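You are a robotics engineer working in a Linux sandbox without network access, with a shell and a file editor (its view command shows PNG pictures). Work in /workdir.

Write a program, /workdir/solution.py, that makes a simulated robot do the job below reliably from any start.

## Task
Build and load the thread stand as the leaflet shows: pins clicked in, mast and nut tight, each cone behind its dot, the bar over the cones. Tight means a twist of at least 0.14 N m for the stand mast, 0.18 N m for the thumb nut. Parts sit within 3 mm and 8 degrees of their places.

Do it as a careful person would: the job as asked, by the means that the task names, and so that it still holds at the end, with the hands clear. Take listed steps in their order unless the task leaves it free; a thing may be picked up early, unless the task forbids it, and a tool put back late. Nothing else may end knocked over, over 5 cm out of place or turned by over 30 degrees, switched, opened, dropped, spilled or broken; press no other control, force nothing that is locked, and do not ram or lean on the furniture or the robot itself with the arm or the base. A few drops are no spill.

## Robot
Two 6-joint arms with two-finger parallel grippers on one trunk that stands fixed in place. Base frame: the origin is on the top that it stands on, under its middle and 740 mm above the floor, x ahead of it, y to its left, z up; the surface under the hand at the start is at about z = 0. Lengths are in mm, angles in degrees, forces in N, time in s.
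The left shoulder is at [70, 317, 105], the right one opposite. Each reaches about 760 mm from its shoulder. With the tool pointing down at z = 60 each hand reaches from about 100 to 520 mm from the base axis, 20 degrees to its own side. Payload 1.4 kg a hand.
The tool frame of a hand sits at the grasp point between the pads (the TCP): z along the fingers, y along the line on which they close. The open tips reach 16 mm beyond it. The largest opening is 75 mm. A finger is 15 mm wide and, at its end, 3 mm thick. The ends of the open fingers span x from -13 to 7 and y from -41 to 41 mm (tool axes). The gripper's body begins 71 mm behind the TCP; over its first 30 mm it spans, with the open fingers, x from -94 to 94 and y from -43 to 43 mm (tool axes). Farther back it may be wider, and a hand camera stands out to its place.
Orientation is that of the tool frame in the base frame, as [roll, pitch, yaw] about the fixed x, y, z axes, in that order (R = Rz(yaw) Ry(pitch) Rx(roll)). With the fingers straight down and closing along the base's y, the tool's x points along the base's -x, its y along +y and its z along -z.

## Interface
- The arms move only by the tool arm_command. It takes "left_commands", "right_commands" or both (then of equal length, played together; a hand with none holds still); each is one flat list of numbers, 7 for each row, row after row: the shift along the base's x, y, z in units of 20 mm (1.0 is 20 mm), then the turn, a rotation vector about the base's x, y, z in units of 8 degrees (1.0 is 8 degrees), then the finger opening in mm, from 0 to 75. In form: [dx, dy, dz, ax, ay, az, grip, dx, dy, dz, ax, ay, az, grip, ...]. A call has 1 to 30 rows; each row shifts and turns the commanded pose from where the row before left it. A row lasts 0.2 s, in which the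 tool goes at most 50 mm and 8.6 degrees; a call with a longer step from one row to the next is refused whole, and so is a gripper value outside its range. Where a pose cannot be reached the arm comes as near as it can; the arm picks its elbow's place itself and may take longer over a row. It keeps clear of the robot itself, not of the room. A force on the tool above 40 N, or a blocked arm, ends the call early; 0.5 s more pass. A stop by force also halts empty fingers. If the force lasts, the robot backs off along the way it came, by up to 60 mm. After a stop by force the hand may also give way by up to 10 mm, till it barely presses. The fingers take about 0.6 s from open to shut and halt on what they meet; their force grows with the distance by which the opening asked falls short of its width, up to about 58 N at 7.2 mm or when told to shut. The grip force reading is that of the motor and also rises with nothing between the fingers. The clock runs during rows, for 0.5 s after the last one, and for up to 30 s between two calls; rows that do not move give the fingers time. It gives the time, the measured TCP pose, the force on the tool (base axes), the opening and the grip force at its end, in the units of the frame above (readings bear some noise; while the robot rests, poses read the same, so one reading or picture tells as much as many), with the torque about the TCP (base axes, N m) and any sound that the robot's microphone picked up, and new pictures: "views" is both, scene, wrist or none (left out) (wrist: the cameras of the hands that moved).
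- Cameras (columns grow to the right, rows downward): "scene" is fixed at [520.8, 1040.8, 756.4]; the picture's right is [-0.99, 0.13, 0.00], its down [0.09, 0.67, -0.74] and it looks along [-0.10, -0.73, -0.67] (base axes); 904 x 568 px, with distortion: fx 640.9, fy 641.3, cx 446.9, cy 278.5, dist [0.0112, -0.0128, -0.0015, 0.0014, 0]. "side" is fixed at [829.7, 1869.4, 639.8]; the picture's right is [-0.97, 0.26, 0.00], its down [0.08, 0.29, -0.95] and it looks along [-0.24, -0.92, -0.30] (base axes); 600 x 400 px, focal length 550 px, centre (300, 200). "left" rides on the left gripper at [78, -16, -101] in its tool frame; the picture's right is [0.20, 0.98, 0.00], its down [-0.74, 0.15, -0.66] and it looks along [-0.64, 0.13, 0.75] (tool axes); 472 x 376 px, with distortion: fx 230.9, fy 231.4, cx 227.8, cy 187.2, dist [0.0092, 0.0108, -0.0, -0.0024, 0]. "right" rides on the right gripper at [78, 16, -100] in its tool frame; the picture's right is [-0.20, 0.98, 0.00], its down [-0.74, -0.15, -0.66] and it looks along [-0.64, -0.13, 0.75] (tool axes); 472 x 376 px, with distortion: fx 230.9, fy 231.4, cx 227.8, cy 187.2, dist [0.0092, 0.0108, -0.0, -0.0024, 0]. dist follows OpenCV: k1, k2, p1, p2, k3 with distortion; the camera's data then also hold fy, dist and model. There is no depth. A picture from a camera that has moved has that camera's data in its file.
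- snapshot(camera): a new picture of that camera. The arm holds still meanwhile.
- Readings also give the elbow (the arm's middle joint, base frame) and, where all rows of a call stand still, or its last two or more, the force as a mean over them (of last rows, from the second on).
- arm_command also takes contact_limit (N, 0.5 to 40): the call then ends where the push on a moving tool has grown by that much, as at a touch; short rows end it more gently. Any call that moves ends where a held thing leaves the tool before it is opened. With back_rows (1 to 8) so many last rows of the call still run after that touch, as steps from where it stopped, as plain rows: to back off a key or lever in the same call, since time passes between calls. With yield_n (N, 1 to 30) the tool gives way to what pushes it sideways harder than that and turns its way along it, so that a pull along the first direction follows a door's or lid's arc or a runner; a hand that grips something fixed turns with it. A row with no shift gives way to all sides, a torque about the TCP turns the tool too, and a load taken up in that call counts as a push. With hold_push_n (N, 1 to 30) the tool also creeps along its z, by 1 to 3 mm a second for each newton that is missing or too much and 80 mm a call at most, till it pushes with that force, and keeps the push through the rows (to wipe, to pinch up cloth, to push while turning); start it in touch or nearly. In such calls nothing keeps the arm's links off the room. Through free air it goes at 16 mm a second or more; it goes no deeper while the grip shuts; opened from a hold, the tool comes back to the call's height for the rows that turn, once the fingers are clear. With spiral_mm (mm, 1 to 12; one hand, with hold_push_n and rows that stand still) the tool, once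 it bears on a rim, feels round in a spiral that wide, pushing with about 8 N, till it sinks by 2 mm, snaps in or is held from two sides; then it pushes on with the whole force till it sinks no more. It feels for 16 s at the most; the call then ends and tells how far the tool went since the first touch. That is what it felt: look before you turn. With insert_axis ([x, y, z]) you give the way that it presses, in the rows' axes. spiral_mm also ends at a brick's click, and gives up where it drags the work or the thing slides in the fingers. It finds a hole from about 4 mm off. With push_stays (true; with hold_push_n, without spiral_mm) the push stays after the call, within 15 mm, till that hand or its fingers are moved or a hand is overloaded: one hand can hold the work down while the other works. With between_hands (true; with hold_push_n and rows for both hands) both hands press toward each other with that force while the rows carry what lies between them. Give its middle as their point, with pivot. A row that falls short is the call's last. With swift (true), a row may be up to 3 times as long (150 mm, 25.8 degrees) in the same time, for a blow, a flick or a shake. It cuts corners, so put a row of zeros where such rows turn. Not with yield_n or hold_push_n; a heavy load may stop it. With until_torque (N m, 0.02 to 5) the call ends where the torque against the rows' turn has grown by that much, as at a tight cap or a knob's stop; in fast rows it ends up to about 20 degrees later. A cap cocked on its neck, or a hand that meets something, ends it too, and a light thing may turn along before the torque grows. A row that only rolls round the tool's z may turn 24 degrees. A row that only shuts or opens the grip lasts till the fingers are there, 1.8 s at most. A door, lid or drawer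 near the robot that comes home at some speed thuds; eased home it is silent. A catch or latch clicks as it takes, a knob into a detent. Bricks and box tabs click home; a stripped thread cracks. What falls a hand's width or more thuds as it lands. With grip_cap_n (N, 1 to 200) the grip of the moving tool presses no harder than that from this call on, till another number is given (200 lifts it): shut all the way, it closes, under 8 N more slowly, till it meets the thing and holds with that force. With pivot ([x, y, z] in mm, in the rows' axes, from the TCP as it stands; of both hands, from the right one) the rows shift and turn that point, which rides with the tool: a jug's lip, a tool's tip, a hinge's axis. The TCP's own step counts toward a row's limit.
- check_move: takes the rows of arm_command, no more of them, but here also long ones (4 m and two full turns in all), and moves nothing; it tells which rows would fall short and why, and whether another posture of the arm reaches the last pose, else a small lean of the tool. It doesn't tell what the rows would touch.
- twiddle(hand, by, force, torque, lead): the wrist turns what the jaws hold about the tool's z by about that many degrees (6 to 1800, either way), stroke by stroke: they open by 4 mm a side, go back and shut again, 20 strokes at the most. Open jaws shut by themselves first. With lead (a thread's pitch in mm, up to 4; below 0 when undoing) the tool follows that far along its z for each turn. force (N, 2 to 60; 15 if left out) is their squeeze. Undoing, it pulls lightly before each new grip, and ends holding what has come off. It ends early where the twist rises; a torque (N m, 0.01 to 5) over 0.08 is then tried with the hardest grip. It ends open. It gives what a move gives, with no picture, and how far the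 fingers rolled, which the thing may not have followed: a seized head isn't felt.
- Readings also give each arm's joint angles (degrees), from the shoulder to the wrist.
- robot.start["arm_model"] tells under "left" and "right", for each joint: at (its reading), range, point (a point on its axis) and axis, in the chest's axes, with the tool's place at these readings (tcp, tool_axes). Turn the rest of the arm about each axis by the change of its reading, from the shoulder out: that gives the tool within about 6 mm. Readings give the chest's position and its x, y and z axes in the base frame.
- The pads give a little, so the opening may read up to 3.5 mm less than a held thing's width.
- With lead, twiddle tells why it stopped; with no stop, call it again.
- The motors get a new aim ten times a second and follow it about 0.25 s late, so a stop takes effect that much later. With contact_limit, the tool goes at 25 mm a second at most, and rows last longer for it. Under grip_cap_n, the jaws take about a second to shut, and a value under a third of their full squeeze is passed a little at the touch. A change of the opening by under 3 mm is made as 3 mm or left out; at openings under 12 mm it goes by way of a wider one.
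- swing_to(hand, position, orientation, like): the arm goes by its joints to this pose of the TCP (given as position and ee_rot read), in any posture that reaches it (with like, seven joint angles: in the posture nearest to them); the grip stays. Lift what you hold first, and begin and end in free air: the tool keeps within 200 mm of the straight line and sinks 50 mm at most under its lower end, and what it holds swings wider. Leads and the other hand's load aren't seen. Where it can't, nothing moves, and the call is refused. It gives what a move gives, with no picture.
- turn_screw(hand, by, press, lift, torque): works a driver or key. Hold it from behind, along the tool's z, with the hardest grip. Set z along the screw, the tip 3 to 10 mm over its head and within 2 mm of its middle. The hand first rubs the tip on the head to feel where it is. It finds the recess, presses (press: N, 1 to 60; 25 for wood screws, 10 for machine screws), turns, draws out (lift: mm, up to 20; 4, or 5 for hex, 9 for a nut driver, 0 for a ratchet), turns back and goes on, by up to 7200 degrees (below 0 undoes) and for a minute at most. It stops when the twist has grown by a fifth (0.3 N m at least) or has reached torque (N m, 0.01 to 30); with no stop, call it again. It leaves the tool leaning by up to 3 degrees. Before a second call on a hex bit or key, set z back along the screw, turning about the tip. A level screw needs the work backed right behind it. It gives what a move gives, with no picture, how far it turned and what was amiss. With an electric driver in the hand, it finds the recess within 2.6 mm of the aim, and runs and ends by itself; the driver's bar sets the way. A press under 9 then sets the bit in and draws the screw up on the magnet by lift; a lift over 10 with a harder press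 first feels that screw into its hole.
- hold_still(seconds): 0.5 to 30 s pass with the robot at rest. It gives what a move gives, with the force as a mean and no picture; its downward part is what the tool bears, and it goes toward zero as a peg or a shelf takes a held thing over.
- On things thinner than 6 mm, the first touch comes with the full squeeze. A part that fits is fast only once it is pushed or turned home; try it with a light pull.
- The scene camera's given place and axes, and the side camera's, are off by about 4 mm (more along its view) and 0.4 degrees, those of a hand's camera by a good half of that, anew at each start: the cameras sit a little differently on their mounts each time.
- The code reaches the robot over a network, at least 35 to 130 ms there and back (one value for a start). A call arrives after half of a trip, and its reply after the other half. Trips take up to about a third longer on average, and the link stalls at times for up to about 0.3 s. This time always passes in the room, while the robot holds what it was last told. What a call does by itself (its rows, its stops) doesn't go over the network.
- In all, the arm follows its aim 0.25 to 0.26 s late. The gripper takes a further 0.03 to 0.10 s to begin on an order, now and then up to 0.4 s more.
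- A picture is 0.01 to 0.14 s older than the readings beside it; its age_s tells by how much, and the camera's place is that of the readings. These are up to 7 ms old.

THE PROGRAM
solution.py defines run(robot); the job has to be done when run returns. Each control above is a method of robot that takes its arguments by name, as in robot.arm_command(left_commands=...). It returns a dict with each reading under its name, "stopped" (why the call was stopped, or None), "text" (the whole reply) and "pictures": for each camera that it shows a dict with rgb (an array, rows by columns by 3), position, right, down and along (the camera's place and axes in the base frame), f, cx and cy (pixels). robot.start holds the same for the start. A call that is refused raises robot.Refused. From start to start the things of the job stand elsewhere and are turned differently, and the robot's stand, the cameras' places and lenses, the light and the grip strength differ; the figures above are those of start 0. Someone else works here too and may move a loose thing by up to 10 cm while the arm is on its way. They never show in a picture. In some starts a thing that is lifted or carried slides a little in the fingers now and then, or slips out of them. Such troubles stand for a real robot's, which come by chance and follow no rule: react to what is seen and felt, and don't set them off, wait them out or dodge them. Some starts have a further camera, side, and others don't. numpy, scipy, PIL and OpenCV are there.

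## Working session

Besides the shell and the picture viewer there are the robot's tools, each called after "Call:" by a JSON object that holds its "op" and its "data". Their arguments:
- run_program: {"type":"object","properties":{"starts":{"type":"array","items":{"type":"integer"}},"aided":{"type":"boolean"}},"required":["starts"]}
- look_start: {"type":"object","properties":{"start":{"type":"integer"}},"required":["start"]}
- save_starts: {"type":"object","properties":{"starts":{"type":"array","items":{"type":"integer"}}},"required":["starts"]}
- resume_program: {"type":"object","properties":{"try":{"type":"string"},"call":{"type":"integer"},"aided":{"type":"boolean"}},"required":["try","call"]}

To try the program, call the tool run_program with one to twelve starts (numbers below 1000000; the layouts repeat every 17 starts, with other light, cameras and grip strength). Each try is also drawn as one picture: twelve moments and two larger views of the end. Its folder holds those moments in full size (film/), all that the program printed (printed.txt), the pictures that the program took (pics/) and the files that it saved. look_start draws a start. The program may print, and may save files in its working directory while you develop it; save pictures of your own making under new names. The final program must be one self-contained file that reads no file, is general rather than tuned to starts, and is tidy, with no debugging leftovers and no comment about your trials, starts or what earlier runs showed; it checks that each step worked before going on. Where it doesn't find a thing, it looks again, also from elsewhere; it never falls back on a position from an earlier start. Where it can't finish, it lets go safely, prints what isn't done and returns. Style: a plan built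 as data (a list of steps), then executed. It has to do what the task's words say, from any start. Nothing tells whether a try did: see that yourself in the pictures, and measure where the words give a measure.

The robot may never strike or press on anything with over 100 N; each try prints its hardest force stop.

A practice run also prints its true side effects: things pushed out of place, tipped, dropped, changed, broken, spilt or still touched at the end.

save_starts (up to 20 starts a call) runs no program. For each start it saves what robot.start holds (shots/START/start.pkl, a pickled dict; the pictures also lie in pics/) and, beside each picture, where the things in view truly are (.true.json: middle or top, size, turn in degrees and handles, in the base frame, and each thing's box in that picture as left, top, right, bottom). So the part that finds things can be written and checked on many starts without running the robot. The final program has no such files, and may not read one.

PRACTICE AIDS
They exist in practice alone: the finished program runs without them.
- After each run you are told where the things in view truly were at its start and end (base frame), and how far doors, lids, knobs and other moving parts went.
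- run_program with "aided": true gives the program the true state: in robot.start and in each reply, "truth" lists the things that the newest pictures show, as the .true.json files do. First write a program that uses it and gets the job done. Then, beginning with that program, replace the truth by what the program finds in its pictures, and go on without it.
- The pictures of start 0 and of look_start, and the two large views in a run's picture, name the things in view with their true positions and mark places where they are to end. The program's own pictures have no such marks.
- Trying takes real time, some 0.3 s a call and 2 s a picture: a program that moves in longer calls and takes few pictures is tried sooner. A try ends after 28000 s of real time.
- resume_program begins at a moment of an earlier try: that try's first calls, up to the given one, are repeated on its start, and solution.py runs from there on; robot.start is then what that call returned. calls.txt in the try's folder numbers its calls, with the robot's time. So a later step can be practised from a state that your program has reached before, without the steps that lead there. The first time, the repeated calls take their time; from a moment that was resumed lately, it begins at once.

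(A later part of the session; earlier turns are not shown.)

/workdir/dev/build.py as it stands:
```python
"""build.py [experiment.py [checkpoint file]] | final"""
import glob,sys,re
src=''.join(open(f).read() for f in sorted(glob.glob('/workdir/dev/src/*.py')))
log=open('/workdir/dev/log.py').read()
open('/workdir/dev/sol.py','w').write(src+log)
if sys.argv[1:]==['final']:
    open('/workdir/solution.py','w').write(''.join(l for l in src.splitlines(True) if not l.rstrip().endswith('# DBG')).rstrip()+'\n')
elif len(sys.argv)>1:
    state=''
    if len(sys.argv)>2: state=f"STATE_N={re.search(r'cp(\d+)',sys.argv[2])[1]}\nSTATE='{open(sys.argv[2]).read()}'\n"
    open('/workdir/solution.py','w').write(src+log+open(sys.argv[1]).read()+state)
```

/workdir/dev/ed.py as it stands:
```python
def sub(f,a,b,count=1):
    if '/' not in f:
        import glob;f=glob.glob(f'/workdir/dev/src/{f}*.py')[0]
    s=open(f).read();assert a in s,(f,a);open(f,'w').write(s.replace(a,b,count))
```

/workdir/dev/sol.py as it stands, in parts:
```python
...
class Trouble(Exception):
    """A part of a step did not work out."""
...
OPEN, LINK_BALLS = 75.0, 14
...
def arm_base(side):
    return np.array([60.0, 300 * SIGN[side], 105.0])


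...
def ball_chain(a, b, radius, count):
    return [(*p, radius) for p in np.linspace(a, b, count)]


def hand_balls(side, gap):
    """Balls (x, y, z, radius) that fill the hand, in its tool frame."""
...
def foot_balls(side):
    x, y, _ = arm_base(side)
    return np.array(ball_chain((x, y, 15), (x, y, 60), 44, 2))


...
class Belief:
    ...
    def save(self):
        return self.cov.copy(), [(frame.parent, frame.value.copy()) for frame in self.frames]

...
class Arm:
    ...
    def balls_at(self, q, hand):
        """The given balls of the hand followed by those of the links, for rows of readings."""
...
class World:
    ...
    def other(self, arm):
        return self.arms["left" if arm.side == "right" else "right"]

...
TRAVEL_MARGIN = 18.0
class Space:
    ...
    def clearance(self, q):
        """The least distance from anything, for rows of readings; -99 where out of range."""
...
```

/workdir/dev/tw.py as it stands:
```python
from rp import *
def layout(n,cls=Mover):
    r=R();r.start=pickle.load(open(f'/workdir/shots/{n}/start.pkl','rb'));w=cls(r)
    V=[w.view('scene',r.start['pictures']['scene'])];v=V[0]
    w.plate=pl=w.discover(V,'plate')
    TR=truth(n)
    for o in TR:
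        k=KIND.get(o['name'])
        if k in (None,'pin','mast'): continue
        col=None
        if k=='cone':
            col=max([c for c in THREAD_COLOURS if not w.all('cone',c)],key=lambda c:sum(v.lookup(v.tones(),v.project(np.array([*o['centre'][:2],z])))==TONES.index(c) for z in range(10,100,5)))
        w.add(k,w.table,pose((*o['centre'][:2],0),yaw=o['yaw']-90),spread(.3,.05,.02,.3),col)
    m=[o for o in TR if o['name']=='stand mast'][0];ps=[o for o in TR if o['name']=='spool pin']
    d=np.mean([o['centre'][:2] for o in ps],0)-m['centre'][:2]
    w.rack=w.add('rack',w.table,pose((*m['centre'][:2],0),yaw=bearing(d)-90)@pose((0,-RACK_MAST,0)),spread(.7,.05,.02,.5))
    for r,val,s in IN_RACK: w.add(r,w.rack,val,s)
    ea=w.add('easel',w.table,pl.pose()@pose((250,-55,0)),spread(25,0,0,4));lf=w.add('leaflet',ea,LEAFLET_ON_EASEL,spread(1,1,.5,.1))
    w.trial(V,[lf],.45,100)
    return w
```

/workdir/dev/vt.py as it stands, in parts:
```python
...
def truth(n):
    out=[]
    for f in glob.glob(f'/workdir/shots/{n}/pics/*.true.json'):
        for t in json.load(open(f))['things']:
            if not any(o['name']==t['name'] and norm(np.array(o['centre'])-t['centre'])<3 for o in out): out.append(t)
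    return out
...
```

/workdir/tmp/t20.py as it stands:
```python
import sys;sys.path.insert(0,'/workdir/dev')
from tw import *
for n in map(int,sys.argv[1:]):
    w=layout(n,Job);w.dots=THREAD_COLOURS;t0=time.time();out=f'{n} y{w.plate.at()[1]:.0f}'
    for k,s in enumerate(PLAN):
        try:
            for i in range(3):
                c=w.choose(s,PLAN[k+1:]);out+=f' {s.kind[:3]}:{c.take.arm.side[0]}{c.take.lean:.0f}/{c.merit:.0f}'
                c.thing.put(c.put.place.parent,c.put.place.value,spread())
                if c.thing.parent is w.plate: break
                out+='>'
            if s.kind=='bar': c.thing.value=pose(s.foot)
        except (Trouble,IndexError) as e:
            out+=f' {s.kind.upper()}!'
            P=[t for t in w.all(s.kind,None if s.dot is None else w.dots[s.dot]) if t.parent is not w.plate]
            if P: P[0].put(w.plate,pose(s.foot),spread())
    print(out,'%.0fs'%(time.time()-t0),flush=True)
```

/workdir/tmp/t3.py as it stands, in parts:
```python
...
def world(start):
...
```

```bash
cd /workdir && cat dev/src/20_shapes.py dev/src/40_vision.py
```

```text
# ---------------------------------------------------------------- the shapes of the things

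# Weights of red, green and blue by which a thing of that tone stands out from what lies round it.
CONTRAST = {None: (0, 0, 0), "white": (0.35, 0.15, 0.5), "dark": (-0.6, -0.4, 0),
            "mint": (-1, 0.5, 0.5), "red": (0.8, -0.8, 0), "green": (-0.5, 1, -0.5),
            "blue": (-0.7, 0, 0.7), "yellow": (0.3, 0.4, -0.7), "pink": (0.5, -1, 0.5)}
THREAD_COLOURS = ("yellow", "green", "red", "blue")


class Shape:
    """Upright round bodies (x, y, [(radius, z), ...], tone), rims on level faces
    (x, y, z, radius, tone inside) and slabs (half x, half y, low z, high z, tone)."""

    def __init__(self, bodies=(), rims=(), slabs=()):
        self.bodies, self.rims, self.slabs = bodies, rims, slabs
        self.drums = np.array([(x, y, z0, z1, r0, r1) for x, y, profile, _ in bodies
                               for (r0, z0), (r1, z1) in zip(profile, profile[1:]) if z1 > z0],
                              float).reshape(-1, 6)
        self.height = max([*self.drums[:, 3], *(slab[3] for slab in slabs)])
        self.radius = max([*(norm(self.drums[:, :2]) + self.drums[:, 4:].max(1)),
                           *(np.hypot(*slab[:2]) for slab in slabs)])
        ring = np.array([towards(a) for a in range(0, 360, 30)])
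        self.hulls = [np.vstack([(x, y, z0) + r0 * ring, (x, y, z1) + r1 * ring])
                      for x, y, z0, z1, r0, r1 in self.drums]
        self.hulls += [np.array(list(itertools.product((-hx, hx), (-hy, hy), (low, high))))
                       for hx, hy, low, high, _ in slabs]

    def outline(self, eye, step):
        """Rows of (point, tangent, outward direction, contrast, is-contour) as seen from eye."""
        rows = []

        def add(points, tangent, outward, tone, contour):
            rows.append(np.hstack([np.broadcast_to(a, (len(points), np.shape(a)[-1])) for a in
                                   (points, tangent, outward, CONTRAST[tone], [contour])]))

        def circle(x, y, z, r):
            count = max(12, int(2 * np.pi * r / step))
            a = np.arange(count) * 2 * np.pi / count
            radial = np.c_[np.cos(a), np.sin(a), 0 * a]
            return (x, y, z) + r * radial, np.cross(UP, radial), radial

        def line(a, b):
            count = max(1, int(norm(b - a) / step))
            return a + (np.arange(count)[:, None] + 0.5) / count * (b - a), unit(b - a)

        for x, y, profile, tone in self.bodies:
            corners = np.array([(0, profile[0][1]), *profile, (0, profile[-1][1])], float)
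            faces = unit(np.diff(corners, axis=0)[:, ::-1] * [1, -1])
            for (r, z), below, above in zip(profile, faces, faces[1:]):
                if below[0] * above[1] - below[1] * above[0] <= 0:
                    continue
                points, tangent, radial = circle(x, y, z, r)
                front = [((eye - points) * (f[0] * radial + f[1] * UP)).sum(1) > 0
                         for f in (below, above)]
                middle = unit(below + above)
                k = front[0] != front[1]
                add(points[k], tangent[k], middle[0] * radial[k] + middle[1] * UP, tone, 1)
                if tone is None and below @ above < 0.5:
                    k = front[0] & front[1]
                    add(points[k], tangent[k], radial[k], None, 0)
            for (r0, z0), (r1, z1) in zip(profile, profile[1:]):
                away = eye - (x, y, 0)
                ratio = (r0 + (r1 - r0) * (eye[2] - z0) / max(z1 - z0, 1e-6)) / norm(away[:2])
                if z1 - z0 < 1 or abs(ratio) >= 1:
                    continue
                for sense in (-1, 1):
                    radial = towards(bearing(away) + sense * np.arccos(ratio) / DEG)
                    add(*line((x, y, z0) + r0 * radial, (x, y, z1) + r1 * radial), radial, tone, 1)
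        for x, y, z, r, tone in self.rims:
            if eye[2] > z:
                add(*circle(x, y, z, r), tone, 0)
        for hx, hy, low, high, tone in self.slabs:
            for out, reach, half in (((1, 0, 0), hx, hy), ((-1, 0, 0), hx, hy),
                                     ((0, 1, 0), hy, hx), ((0, -1, 0), hy, hx)):
                out = np.array(out, float)
                z = low if eye @ out > reach else high
                middle, along = reach * out + z * UP, (half - 3) * np.cross(UP, out)
                add(*line(middle - along, middle + along), out + (UP if z == high else -UP), tone, 1)
        return np.vstack(rows)

    def blocks(self, start, end):
        """Which of the straight lines from start to end run through the shape."""
        way = end - start
        way = np.where(np.abs(way) < 1e-9, 1e-9, way)
        hit = np.zeros(len(start), bool)
        for hx, hy, low, high, _ in self.slabs:
            a = ([0.3 - hx, 0.3 - hy, low + 0.3] - start) / way
            b = ([hx - 0.3, hy - 0.3, high - 0.3] - start) / way
            hit |= np.minimum(a, b).max(1).clip(0) < np.maximum(a, b).min(1).clip(None, 1)
        x, y, z0, z1, r0, r1 = self.drums.T[:, :, None]
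        a, b = (z0 + 0.05 - start[:, 2]) / way[:, 2], (z1 - 0.05 - start[:, 2]) / way[:, 2]
        first, last = np.minimum(a, b).clip(0), np.maximum(a, b).clip(None, 1)
        slope = (r1 - r0) / (z1 - z0)
        px, py = start[:, 0] - x, start[:, 1] - y
        r, dr = r0 - 0.3 + slope * (start[:, 2] - z0), slope * way[:, 2]
        square = way[:, 0] ** 2 + way[:, 1] ** 2 - dr ** 2
        linear = px * way[:, 0] + py * way[:, 1] - r * dr
        nearest = np.clip(-linear / np.maximum(square, 1e-9), first, last)
        inside = np.min([(square * t + 2 * linear) * t for t in (first, nearest, last)], 0)
        return hit | ((first < last) & (inside + px ** 2 + py ** 2 - r ** 2 < 0)).any(0)

    def distance(self, points):
        """How far points lie from the shape; below zero inside it."""
        gaps = [np.stack([np.abs(points[:, 0]) - hx, np.abs(points[:, 1]) - hy,
                          np.maximum(low - points[:, 2], points[:, 2] - high)])
                for hx, hy, low, high, _ in self.slabs]
        for x, y, z0, z1, r0, r1 in self.drums:
            r = r0 + (r1 - r0) * np.clip((points[:, 2] - z0) / (z1 - z0), 0, 1)
            gaps.append(np.stack([np.hypot(points[:, 0] - x, points[:, 1] - y) - r,
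                                  np.maximum(z0 - points[:, 2], points[:, 2] - z1)]))
        return np.min([np.sqrt((g.clip(0) ** 2).sum(0)) + g.max(0).clip(None, 0) for g in gaps], 0)

    def balls(self):
        """Balls (x, y, z, radius) along the shape's surface."""
        balls = []
        for x, y, z0, z1, r0, r1 in self.drums:
            size = min(r0, r1, 8, (z1 - z0) / 2)
            for t in np.linspace(0, 1, 1 + int((z1 - z0) / 12)):
                ring = r0 + t * (r1 - r0) - size
                centre = (x, y, z0 + size + t * (z1 - z0 - 2 * size))
                balls += [(*centre + ring * towards(a), size)
                          for a in range(0, 360, 45 if ring > 5 else 120 if ring > 1 else 360)]
        for hx, hy, low, high, _ in self.slabs:
            r = (high - low) / 2
            for x in (r - hx, hx - r):
                balls += ball_chain((x, r - hy, low + r), (x, hy - r, low + r), r, int(hy / 7))
        return np.array(balls)


def rod(radius, low, high, tone=None, at=(0, 0)):
    return (*at, [(radius, low), (radius, high)], tone)


# The plate's x runs from the dots to the sockets, its y along their row.
ROW_X, DOT_X, RING_X, PLATE_TOP, BOSS_TOP, STUD_TOP = 18.0, -43.8, -36.5, 15.8, 29.7, 42.0
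STATIONS = (135.1, 58.0, -58.0, -135.1)
RACK_MAST, RACK_PINS, RACK_FLOOR, RACK_TOP = -100.3, (-44.2, 3.8, 51.8, 99.8), 10.0, 25.8
PIN_LENGTH, MAST_SHOULDER, MAST_LENGTH = 82.0, 165.0, 185.0


def plate_shape(dots=(None,) * 4):
    return Shape(
        [rod(13, PLATE_TOP, BOSS_TOP - 0.2, at=(ROW_X, y)) for y in STATIONS]
        + [rod(11.5, PLATE_TOP, BOSS_TOP, at=(ROW_X, 0)), rod(3, BOSS_TOP, STUD_TOP, at=(ROW_X, 0)),
           rod(22.3, PLATE_TOP, 23, at=(RING_X, 0))],
        [(ROW_X, y, BOSS_TOP - 0.2, 6.2, "dark") for y in STATIONS]
        + [(DOT_X, y, PLATE_TOP, 8.8, tone) for y, tone in zip(STATIONS, dots)],
        [(62, 174.6, 3.6, PLATE_TOP - 1.4, "mint")])


def cone_shape(colour):
    return Shape([(0, 0, [(27.8, 6), (20.4, 100)], colour), rod(13.5, 100, 108, "white")],
                 [(0, 0, 108, 10.3, "dark")])


SHAPES = {
    "plate": plate_shape(),
    "rack": Shape([rod(12.4, RACK_FLOOR, RACK_TOP, at=(0, y)) for y in (RACK_MAST, *RACK_PINS)],
                  [(0, y, RACK_TOP, 7.6, "dark") for y in RACK_PINS]
                  + [(0, RACK_MAST, RACK_TOP, 9.8, "dark")], [(24.3, 124.7, 0, 9.5, None)]),
    "easel": Shape(slabs=[(60, 208, 0, 115, None)]),
    "leaflet": Shape(slabs=[(150, 208, -3, 0, "white")]),
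    "mast": Shape([rod(8, 0, MAST_SHOULDER), rod(12, 120.8, 146.8, "dark"),
                   rod(2.7, MAST_SHOULDER, MAST_LENGTH)]),
    "pin": Shape([(0, 0, [(6, 0), (6, 76), (3.5, PIN_LENGTH)], None)]),
    "holder": Shape([(0, 0, [(27.9, 0), (27.9, 4), (17.5, 4), (14.8, 35.8), (12.2, 40)], "white")],
                    [(0, 0, 40, 6.1, "dark")]),
    "bar": Shape(rims=[(0, 0, 10, 3.5, "dark")] + [(0, y, 10, 4.7, "dark") for y in STATIONS],
                 slabs=[(11, 150, 0, 10, "white")]),
    "nut": Shape([rod(14.5, 3, 18, "dark")], [(0, 0, 18, 3.5, "dark")]),
    "cushion": Shape([rod(19, 0, 21),
                      (0, 0, [(18.6, 21), (17.2, 24), (14, 28), (8.6, 31.5), (2, 33)], "pink")]),
}


# ---------------------------------------------------------------- seeing

WOOD = np.array([128.0, 95.0, 65.0])
HUES = [("wood", 0.28, -0.35), ("wood", 0.19, -0.2), ("grey", 0, 0), ("grey", 0.07, -0.17),
        ("mint", -0.22, -0.06), ("yellow", 0.15, -1.2), ("green", -0.8, -0.7), ("red", 1.3, 0),
        ("blue", -0.5, 0.6), ("blue", -0.25, 0.4), ("pink", 0.65, 0.22)]
TONES = ["wood", "grey", "white", "dark", "mint", "pink", *THREAD_COLOURS]


def camera_pose(picture):
    u, _, vt = np.linalg.svd(np.array([picture[k] for k in ("right", "down", "along")], float).T)
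    return pose(picture["position"], u @ vt)


class View:
    """A picture, with the frame of its camera and what blocks its sight."""

    def __init__(self, picture, camera, balls):
        self.camera, self.balls = camera, balls
        self.focal = np.array([picture["f"], picture.get("fy", picture["f"])])
        self.centre = np.array([picture["cx"], picture["cy"]])
        self.lens = np.array(picture.get("dist", np.zeros(5)), float)
        self.image = cv2.GaussianBlur(picture["rgb"].astype(np.float32), (0, 0), 0.7)
        self.size = np.array(self.image.shape[1::-1])
        self.covered = np.zeros(self.image.shape[:2], np.uint8)
        self.labels, self.maps, self.support = None, {}, {}

    def pose(self):
        return self.camera.pose()

    def pixels(self, local):
        depth = np.maximum(local[..., 2], 1.0)
        x, y = local[..., 0] / depth, local[..., 1] / depth
        r2 = np.minimum(x * x + y * y, 4)
        k1, k2, p1, p2, k3 = self.lens
        grow = 1 + r2 * (k1 + r2 * (k2 + r2 * k3)) + 2 * (p1 * y + p2 * x)
        return np.stack([x * grow + p2 * r2, y * grow + p1 * r2], -1) * self.focal + self.centre

    def project(self, points):
        return self.pixels(carry(inv(self.pose()), points))

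    def silhouette(self, pieces):
        """The mask of the convex hulls of sets of points, with a rim."""
        mask, to_local = np.zeros(self.image.shape[:2], np.uint8), inv(self.pose())
        for piece in pieces:
            local = carry(to_local, piece)
            if (local[:, 2] > 1).any():
                corners = self.pixels(local).clip(-3000, 3000).round().astype(np.int32)
                cv2.fillConvexPoly(mask, cv2.convexHull(corners), 1)
        return cv2.dilate(mask, np.ones((7, 7), np.uint8))

    def lookup(self, array, uv):
        u, v = np.moveaxis(np.clip(uv + 0.5, 0, self.size - 1).astype(int), -1, 0)
        return array[v, u]

    def inside(self, uv):
        return ((uv > 3) & (uv < self.size - 4)).all(-1)

    def behind_robot(self, points):
        eye = self.pose()[:3, 3]
        centres, rays = self.balls[:, :3] - eye, unit(points - eye)
        along = rays @ centres.T
        miss = (centres ** 2).sum(1) - along ** 2
        return ((miss < self.balls[:, 3] ** 2) & (along > 0)
                & (along < norm(points - eye)[:, None])).any(1)

    def hidden(self, things=()):
        """The mask of all that the robot and the given things hide."""
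        mask = self.covered | self.silhouette(carry(thing.pose(), piece) for thing in things
                                              for piece in thing.shape.hulls)
        local = carry(inv(self.pose()), self.balls[:, :3])
        for uv, depth, radius in zip(self.pixels(local), local[:, 2], self.balls[:, 3]):
            if depth > 2 * radius:
                cv2.circle(mask, uv.clip(-4000, 4000).astype(int).tolist(),
                           int(self.focal[0] * (radius + 3) / depth), 1, -1)
        return mask

    def balance(self, gain):
        """Bring the table's wood to its usual colour; returns the gain, for views without wood."""
        x, y = np.meshgrid(np.arange(100, 620, 8.0), np.arange(-500, 500, 8.0))
        uv = self.project(np.c_[x.ravel(), y.ravel(), 0 * x.ravel()])
        r, g, b = colours = self.lookup(self.image, uv[self.inside(uv)]).T
        wood = (r > 1.14 * g) & (r < 1.8 * g) & (g > 1.14 * b) & (g < 2.2 * b)
        if wood.sum() > 150:
            gain = WOOD / np.median(colours[:, wood], 1)
        self.image *= gain.astype(np.float32)
        return gain

    def tones(self):
        """Each pixel's index in TONES."""
        if self.labels is None:
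            r, g, b = np.moveaxis(np.log(self.image + 8), -1, 0)
            nearest = np.argmin([(r - g - x) ** 2 + (b - g - y) ** 2 for _, x, y in HUES], 0)
            self.labels = np.array([TONES.index(hue[0]) for hue in HUES], np.int8)[nearest]
            level, grey = self.image.max(2), self.labels == TONES.index("grey")
            self.labels[grey & (level > 125)] = TONES.index("white")
            self.labels[grey & (level < 85) | (level < 35)] = TONES.index("dark")
        return self.labels

    def wood_edges(self):
        """How much of an edge there is at each pixel, away from the coloured and white things."""
        if "edges" not in self.maps:
            level = np.log(self.image.mean(2) + 8)
            slope = np.hypot(cv2.Sobel(level, -1, 1, 0), cv2.Sobel(level, -1, 0, 1))
            gaudy = ~np.isin(self.tones(), [TONES.index(t) for t in ("wood", "grey", "dark")])
            gaudy = cv2.morphologyEx(gaudy.astype(np.uint8), cv2.MORPH_OPEN, np.ones((4, 4)))
            slope[cv2.dilate(gaudy, np.ones((7, 7))) > 0] = 0.1
            self.maps["edges"] = cv2.GaussianBlur(slope.clip(0, 0.5), (0, 0), 1)
        return self.maps["edges"]


def strength(difference, contrast):
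    """How well colour steps from outside to inside an edge agree with its tone."""
    signed = (difference * contrast).sum(-1)
    return np.where(contrast.any(-1), signed, norm(difference) * 0.8)


class Edges:
    """The outline points of a group of things that a view shows."""

    def __init__(self, view, group, others):
        self.view, self.group = view, group
        eye = view.pose()[:3, 3]
        rows, owner = [], []
        for k, thing in enumerate(group):
            T = thing.pose()
            local_eye = carry(inv(T), eye)
            found = thing.outline(local_eye, 4 * max(norm(local_eye), 110) / view.focal[0])
            if thing.shape:
                near = found[:, :3] + 1.2 * unit(found[:, 6:9])
                far = near + 60 * unit(near - local_eye)
                found = found[(found[:, 12] == 0) | ~thing.shape.blocks(near, far)
                              | ~found[:, 9:12].any(1)]
            points = carry(T, found[:, :3])
            uv = view.project(points)
            keep = view.inside(uv) & ((points - eye) @ view.pose()[:3, 2] > 20)
            if thing.shape:
                keep &= (view.lookup(view.covered, uv) == 0) & ~view.behind_robot(points)
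            rows.append(np.c_[found, points, found[:, 3:6] @ T[:3, :3].T,
                              found[:, 6:9] @ T[:3, :3].T][keep])
            owner += [k] * keep.sum()
        rows, owner = np.vstack(rows), np.array(owner, int)
        for thing in others:
            if len(rows):
                to_local = inv(thing.pose())
                free = ~thing.shape.blocks(carry(to_local, rows[:, 13:16]), carry(to_local, eye))
                rows, owner = rows[free], owner[free]
        self.local, self.contrast, self.owner = rows[:, :3], rows[:, 9:12], owner
        self.on_rim = rows[:, 12] == 0
        points = rows[:, 13:16]
        uv = view.project(points)
        self.normal = unit(view.project(points + 0.1 * rows[:, 16:19]) - uv)[:, ::-1] * [1, -1]
        outward = view.project(points + 0.1 * rows[:, 19:22]) - uv
        self.normal *= np.where((outward * self.normal).sum(1) < 0, -1, 1)[:, None]

    def __len__(self):
        return len(self.owner)

    def points(self):
        poses = np.array([thing.pose() for thing in self.group])[self.owner]
        return np.einsum("nij,nj->ni", poses[:, :3, :3], self.local) + poses[:, :3, 3]

    def slopes(self):
        """How each point's pixel moves with each error of the belief."""
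        view, points = self.view, self.points()
        T = view.pose()
        local = carry(inv(T), points)
        by_point = (T[:3, :2].T - (local[:, :2] / local[:, 2:])[:, :, None] * T[:3, 2]) \
            * (view.focal / local[:, 2:])[:, :, None]
        by_twist = np.concatenate([by_point, np.cross(points[:, None], by_point)], 2)
        own = view.camera.twists()
        out = np.zeros((len(self), 2, own.shape[1]))
        for k, thing in enumerate(self.group):
            out[self.owner == k] = by_twist[self.owner == k] @ (thing.twists() - own)
        return out

    def agreement(self, uv, width, pick=slice(None)):
        """The share of the points that lie on a fitting colour step, for trial sets of pixels."""
        step = width * self.normal[pick]
        difference = (self.view.lookup(self.view.image, uv - step)
                      - self.view.lookup(self.view.image, uv + step))
        return np.clip(strength(difference, self.contrast[pick]) / 45, -0.3, 1).mean(-1)

    def search(self, reach):
        """The picture's edge next to each point: its pixel, its offset and a weight."""
        uv = self.view.project(self.points())
        s = np.arange(-reach - 1, reach + 1.01, 0.5)
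        line = (uv[:, None] + s[:, None] * self.normal[:, None]).astype(np.float32)
        colours = cv2.remap(self.view.image, line, None, cv2.INTER_CUBIC,
                            borderMode=cv2.BORDER_REPLICATE)
        g = strength(colours[:, :-2] - colours[:, 2:], self.contrast[:, None])
        peak = (g[:, 1:-1] >= g[:, 2:]) & (g[:, 1:-1] > g[:, :-2]) & (g[:, 1:-1] > 2.5)
        merit = peak * np.sqrt(g[:, 1:-1].clip(0)) * np.exp(-(s[2:-2] / reach) ** 2)
        best, row = merit.argmax(1), np.arange(len(uv))
        a, b, c = (g[row, best + k] for k in range(3))
        offset = s[best + 2] + np.clip(0.25 * (a - c) / np.minimum(a - 2 * b + c, -1e-6), -0.3, 0.3)
        weight = np.clip(b / 12, 0, 1) * (merit.max(1) > 0)
        return uv + offset[:, None] * self.normal, offset, weight

    def support(self):
        """For each thing of the group: its number of points, and the share that lie on edges. The
        sides of a slab would fit anywhere along it, so its holes have to fit as well."""
        if not len(self):
            return [(0, 0.0)] * len(self.group)
        _, offset, weight = self.search(2)
        good = (np.abs(offset) < 1.1) & (weight > 0.3)
        out = []
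        for k, thing in enumerate(self.group):
            own, holes = good[self.owner == k], good[(self.owner == k) & self.on_rim]
            share = own.sum() / max(len(own), 1)
            if len(holes) >= 20 and thing.shape and thing.shape.slabs:
                share = min(share, holes.mean() * 1.5)
            out.append((len(own), share))
        return out


def rough_fit(edges, cov, limit):
    """Try the errors that move the outline most on a grid; returns the best, and the grid's step."""
    pick = slice(None, None, max(1, len(edges) // 200))
    slopes = edges.slopes()[pick]
    values, vectors = np.linalg.eigh(cov)
    root = vectors * np.sqrt(values.clip(0))
    across = np.einsum("nk,nkj->nj", edges.normal[pick], slopes) @ root
    values, vectors = np.linalg.eigh(across.T @ across / len(across))
    sizes, modes = np.sqrt(values[:-5:-1].clip(1e-9)), root @ vectors[:, :-5:-1]
    reach, step = np.minimum(3 * sizes, limit), 1.2
    while np.prod(2 * (reach / step).astype(int) + 1) > 4000:
        step *= 1.15
    grid = np.array(list(itertools.product(*(np.arange(-n, n + 1) for n in
                                             (reach / step).astype(int))))) * step / sizes
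    uv = edges.view.project(edges.points()[pick]) + np.einsum("nkj,hj->hnk", slopes @ modes, grid)
    merit = edges.agreement(uv, 0.6 + 0.8 * step, pick) - 0.008 * (grid ** 2).sum(1)
    return modes @ grid[merit.argmax()], step


def fit(belief, view, group, others, needed=0.5, leeway=1000.0):
    """Update the belief from the group's outline in a view, if enough of it lies on edges.
    The outline is sought within leeway mm. Returns each thing's number of visible outline points and
    the share of them on edges."""
    edges = Edges(view, group, others)
    if len(edges) < 15:
        return [(0, 0.0)] * len(group)
    saved, cov = belief.save(), belief.cov
    total, step = np.zeros(len(cov)), np.inf
    limit = leeway * view.focal[0] / np.median(norm(edges.points() - view.pose()[:3, 3]))
    for _ in range(3):
        if step > 2 and len(edges) >= 15:
            change, step = rough_fit(edges, cov, min(limit, 2.5 * step))
            belief.nudge(change)
            total += change
            edges = Edges(view, group, others)
    for k, reach in enumerate((5, 4, 3, 2.5, 2, 1.5)):
        if len(edges) < 15:
            belief.restore(saved)
            return [(0, 0.0)] * len(group)
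        target, _, weight = edges.search(reach)
        H = np.einsum("nk,nkj->nj", edges.normal, edges.slopes())
        miss = ((target - view.project(edges.points())) * edges.normal).sum(1)
        change = np.zeros(len(cov))
        for _ in range(3):
            weighted = H.T * weight / (1 + ((miss - H @ change) / (0.3 * reach)) ** 2)
            gain = cov @ np.linalg.inv(np.eye(len(cov)) + weighted @ H @ cov)
            change = gain @ (weighted @ (miss + H @ total)) - total
        belief.nudge(change)
        total += change
        if k in (1, 3):
            edges = Edges(view, group, others)
    support = edges.support()
    if sum(n * share for n, share in support) < needed * len(edges):
        belief.restore(saved)
    else:
        belief.cov = (gain + gain.T) / 2
    return support
```

```bash
cd /workdir && cat dev/ed.py && cat > tmp/p1.py <<'E'
import sys;sys.path.insert(0,'dev')
from ed import sub
sub('60','''        other = world.other(arm)
        self.robot = np.vstack([POLE_BALLS, foot_balls(other.side) if alone else other.balls()])
''','''        other = world.other(arm)
        balls = shoulder_balls(other.side) if alone else other.balls()
        self.robot = np.vstack([POLE_BALLS + [0, 0, 0, 12], balls + [0, 0, 0, 24]])
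''')
sub('60','''        outer = np.concatenate([hand[:, ::3], balls[:, count - 1:]], 1)
''','''        outer = np.concatenate([hand[:, ::3], balls[:, count - 1:-3]], 1)
''')
sub('60',"- outer[..., 3]).min(1) - 12\n","- outer[..., 3]).min(1)\n")
sub('60','''        gap = arm.gap if gap is None else gap
''','''        gap = min(arm.gap, OPEN) if gap is None else gap
''')
sub('60','''        q = q[space.clearance(q) > TRAVEL_MARGIN + 12]
        wanted = user.balls_at(np.linspace(user.q, goal, 4), hand_balls(user.side, OPEN)[::6])
        mine = arm.balls_at(q, space.hand[::6])
        apart = cdist(mine[..., :3].reshape(-1, 3), wanted[..., :3].reshape(-1, 3))
        merit = apart.reshape(len(q), -1).min(1).clip(0, 330) - 0.6 * np.abs(q[:, 0] - 10) \\
            - 0.4 * np.abs(q[:, 4] - 90) - 0.3 * np.abs(q[:, 5])
''','''        wanted = user.balls_at(np.linspace(user.q, goal, 4), hand_balls(user.side, OPEN)[::-6])
        mine = arm.balls_at(q, space.hand[::-6])[:, :-3, :3]
        apart = cdist(mine.reshape(-1, 3), wanted[..., :3].reshape(-1, 3)).min(1).reshape(len(q), -1)
        merit = (apart.min(1).clip(0, 330) + 0.3 * apart.clip(0, 330).mean(1) - 0.5 * np.abs(q[:, 0] - 10)
                 - 0.4 * np.abs(q[:, 4] - 90) - 0.3 * np.abs(q[:, 5])
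                 + 20 * (space.clearance(q) - TRAVEL_MARGIN - 12).clip(None, 0))
''')
sub('10','''POLE_BALLS = ''','''def shoulder_balls(side):
    """Balls that an arm fills in any posture."""
    x, y, z = arm_base(side)
    return np.array(ball_chain((x, y, 15), (x, y, z + 90), 46, 5))


POLE_BALLS = ''')
sub('50','''        reply = getattr(self.robot, control)(**arguments)
''','''        try:
            reply = getattr(self.robot, control)(**arguments)
        except self.robot.Refused as refusal:
            raise Trouble(f"the robot refused a call ({refusal})") from refusal
''')
E
python3 tmp/p1.py && python3 dev/build.py && (OMP_NUM_THREADS=1 python3 tmp/t20.py 0 1 2 3 4 5 6 7 8 > tmp/a.txt & OMP_NUM_THREADS=1 python3 tmp/t20.py 9 10 11 12 13 14 15 16 > tmp/b.txt; wait; cat tmp/a.txt tmp/b.txt)
```

```text
def sub(f,a,b,count=1):
    if '/' not in f:
        import glob;f=glob.glob(f'/workdir/dev/src/{f}*.py')[0]
    s=open(f).read();assert a in s,(f,a);open(f,'w').write(s.replace(a,b,count))
0 y199 mas:l25/4 pin:l15/4 pin:l10/3 pin:l15/2 pin:l15/4 hol:l30/5 hol:l10/2 hol:l15/4 hol:l35/4 con:l20/1 con:r45/3 con:l30/5 con:l20/6 bar:l35/4 nut:l35/7 CUSHION! 26s
1 y-103 mas:r25/4 pin:l15/4 pin:r15/3 pin:r10/1 pin:r15/4 hol:l20/6 hol:l45/3 hol:r35/2 hol:r15/6 con:r40/4> con:l35/4 con:r30/3 con:r35/4 con:r20/6 bar:r35/5 nut:r40/7 cus:r45/9 24s
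2 y-151 mas:r25/4 pin:r15/4 pin:r15/3 pin:r55/1 pin:r15/4 hol:l20/6 hol:l45/3 hol:r5/4 hol:r35/4 con:r40/4> con:l40/4 con:r30/3 con:r25/6 con:r20/6 bar:r35/5 nut:r35/7 cus:r45/9 25s
3 y-51 mas:r25/4 pin:l15/4 pin:r20/2 pin:r55/1 pin:r15/4 hol:l15/6 hol:l35/3 hol:r50/0 hol:l45/3 con:l50/3 con:r30/3 con:r40/4 con:r20/6 bar:l40/6 nut:r35/7 cus:r45/8 14s
4 y-105 mas:r25/4 pin:l15/4 pin:r15/3 pin:r55/1 pin:r15/4 hol:l15/6 hol:l45/3 hol:l5/5> hol:r5/3 hol:r15/6 con:r20/6> con:l35/4 con:r30/3 con:r30/5 con:r20/6 bar:r30/4 nut:r35/6 cus:r40/8 36s
5 y-104 mas:r25/4 pin:l15/4 pin:r15/3 pin:r55/1 pin:r15/4 hol:l20/5 hol:l35/3 hol:r40/2 hol:r15/6 con:r40/4> con:l35/4 con:r30/3 con:r35/4 con:r20/6 bar:r35/4 nut:r35/7 cus:r45/8 25s
6 y1 mas:l30/4 pin:l15/4 pin:l55/1 pin:r55/1 pin:r15/4 hol:l15/6 hol:l35/2 hol:l15/6> hol:r35/2 hol:l40/4 con:l40/3 con:r30/3 con:r45/3 con:r20/6 bar:l35/7 nut:r40/7 cus:r45/8 25s
7 y-97 mas:r25/4 pin:l15/4 pin:r15/3 pin:r55/1 pin:r15/4 hol:l15/6 hol:l45/3 hol:r50/1 hol:r30/5 con:r40/4> con:l35/4 con:r30/3 con:r35/4 con:r20/6 bar:r30/4 nut:r35/7 cus:r45/9 23s
8 y13 mas:r30/4 pin:l15/4 pin:l55/1 pin:r55/1 pin:r15/4 hol:l15/6 hol:l35/2 hol:r35/2 hol:l40/4 con:l40/3 con:r30/3 con:l55/2 con:r20/6 bar:l35/7 nut:l40/7 cus:l45/8 14s
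9 y-151 mas:r25/4 pin:l15/4 pin:r15/3 pin:r10/1 pin:r15/4 hol:l20/6 hol:l45/3 hol:r45/1 hol:r15/6 con:r20/0 con:r30/2 con:r25/6 con:r20/6 bar:r35/4 nut:r35/7 cus:r40/8 15s
10 y-149 mas:r25/4 pin:r15/4 pin:r15/3 pin:r10/1 pin:r15/4 hol:l25/5 hol:r15/5 hol:r5/3 hol:r20/6 con:r40/4> con:l40/4 con:r30/3 con:r30/5 con:r20/6 BAR! nut:r35/7 cus:r45/9 31s
11 y-205 mas:r25/4 pin:r15/4 pin:r15/3 pin:r10/2 pin:r15/4 hol:l30/4 hol:r15/5 hol:r5/4 hol:r25/5 con:r20/5 con:r35/2 con:r20/6 con:r20/6 bar:r35/5 nut:r35/8 cus:r45/10 14s
12 y-102 mas:r25/4 pin:l15/4 pin:r15/3 pin:r10/1 pin:r15/4 hol:l15/6 hol:l45/3 hol:r40/2 hol:r15/6 con:r40/4> con:l35/4 con:r30/3 con:r30/5 con:r20/6 bar:l45/-4> bar:r35/5 NUT! cus:r45/9 27s
13 y-107 mas:r25/4 pin:l15/4 pin:r15/3 pin:r55/1 pin:r15/4 hol:l15/6 hol:r15/5 hol:r35/2 hol:r25/5 con:r40/4> con:l35/4 con:r30/3 con:r30/5 con:r20/6 bar:l40/6> bar:r35/6 nut:r35/7 cus:l45/8 26s
14 y-197 mas:r25/4 pin:r15/4 pin:r15/3 pin:r10/1 pin:r15/4 hol:r20/6 hol:l45/3 hol:r5/4 hol:r20/6 con:r20/0 con:r30/2 con:r20/6 con:r20/6 bar:r35/5 nut:r35/8 cus:r45/10 14s
15 y-89 mas:r25/4 pin:l15/4 pin:r15/3 pin:r10/1 pin:r15/4 hol:l15/6 hol:r15/6 hol:r40/1 hol:r35/4 con:r40/4> con:l35/4 con:r30/3 con:r30/5 con:r20/6 bar:r30/4 nut:r35/7 cus:r45/9 26s
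16 y-104 mas:r25/4 pin:l15/4 pin:r15/3 pin:r55/1 pin:r15/4 hol:l15/6 hol:l45/3 hol:r35/2 hol:r15/6 con:r40/4> con:l35/4 con:r30/3 con:r30/5 con:r20/6 bar:r35/5 nut:r35/6 cus:l45/8 25s
```

```bash
cd /workdir && cat > tmp/t31.py <<'E'
import sys;sys.path.insert(0,'/workdir/dev')
from tw import *
for n in range(17):
    print(n,' '.join(f"{KIND[o['name']][:3]}({o['centre'][0]:.0f},{o['centre'][1]:.0f}"+(f",{o['yaw']:.0f})" if KIND[o['name']]=='bar' else ')') for o in truth(n) if KIND.get(o['name']) in('bar','nut','cushion','holder','mast')))
E
OMP_NUM_THREADS=1 python3 tmp/t31.py; ls shots/10/pics shots/12/pics; python3 -c "
from PIL import Image
ims=[Image.open(f'/workdir/shots/{n}/pics/000_scene.png') for n in (10,12)]
m=Image.new('RGB',(904,1136));[m.paste(i,(0,568*k)) for k,i in enumerate(ims)];m.save('/workdir/tmp/m.png')"
```

```text
0 hol(445,404) hol(398,628) hol(634,375) hol(609,518) bar(126,183,-129) cus(752,439) mas(255,358) nut(347,316)
1 hol(459,161) hol(169,-30) hol(642,208) hol(149,177) bar(187,-247,-92) cus(201,67) mas(281,-37) nut(282,-126)
2 hol(163,63) hol(376,267) hol(538,300) hol(472,124) bar(253,-398,-99) cus(194,163) mas(276,-53) nut(315,-142)
3 hol(305,410) hol(290,301) hol(477,321) hol(486,204) bar(231,-255,-100) cus(310,201) mas(218,-2) nut(305,-99)
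4 hol(141,-79) hol(437,373) hol(619,176) hol(158,258) bar(250,-306,-95) cus(411,188) mas(297,13) nut(316,-55)
5 hol(169,-78) hol(218,361) hol(422,201) hol(371,302) bar(233,-324,-85) cus(206,103) mas(273,-3) nut(265,-98)
6 hol(419,292) hol(451,402) hol(518,318) hol(318,442) bar(257,-223,-88) cus(236,309) mas(185,-32) nut(315,-97)
7 hol(347,289) hol(429,132) hol(550,182) hol(642,287) bar(197,-308,-105) cus(106,153) mas(262,1) nut(310,-193)
8 hol(274,147) hol(413,436) hol(591,161) hol(334,328) bar(252,-241,92) cus(440,278) mas(153,-57) nut(304,-27)
9 hol(170,-14) hol(503,288) hol(547,112) hol(453,207) bar(259,-350,-89) cus(378,78) mas(291,-93) nut(277,-159)
10 hol(164,106) hol(421,93) hol(176,-10) hol(443,279) bar(169,-280,-87) cus(429,171) mas(265,-100) nut(254,-250)
11 hol(139,-9) hol(415,279) hol(450,74) hol(171,178) bar(276,-410,-95) cus(430,164) mas(307,-104) nut(311,-179)
12 hol(69,91) hol(356,317) hol(437,181) hol(572,247) bar(163,-243,-85) cus(209,233) mas(299,-63)
13 hol(181,242) hol(183,-89) hol(513,166) hol(389,177) bar(193,-311,-92) cus(406,367) mas(289,-29) nut(286,-222)
14 hol(197,-9) hol(125,165) hol(437,69) hol(609,137) bar(205,-416,-83) cus(303,217) mas(307,-96) nut(303,-249)
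15 hol(150,243) hol(166,-31) hol(394,182) hol(507,165) bar(211,-270,-87) cus(161,96) mas(307,-44) nut(267,-218)
16 hol(182,-38) hol(514,216) hol(429,157) hol(298,340) bar(226,-300,-69) cus(629,287) mas(270,16) nut(322,-45)
shots/10/pics:
000_left.json
000_left.png
000_left.true.json
000_right.json
000_right.png
000_right.true.json
000_scene.json
000_scene.png
000_scene.true.json
000_side.json
000_side.png
000_side.true.json

shots/12/pics:
000_left.json
000_left.png
000_left.true.json
000_right.json
000_right.png
000_right.true.json
000_scene.json
000_scene.png
000_scene.true.json
000_side.json
000_side.png
000_side.true.json
```

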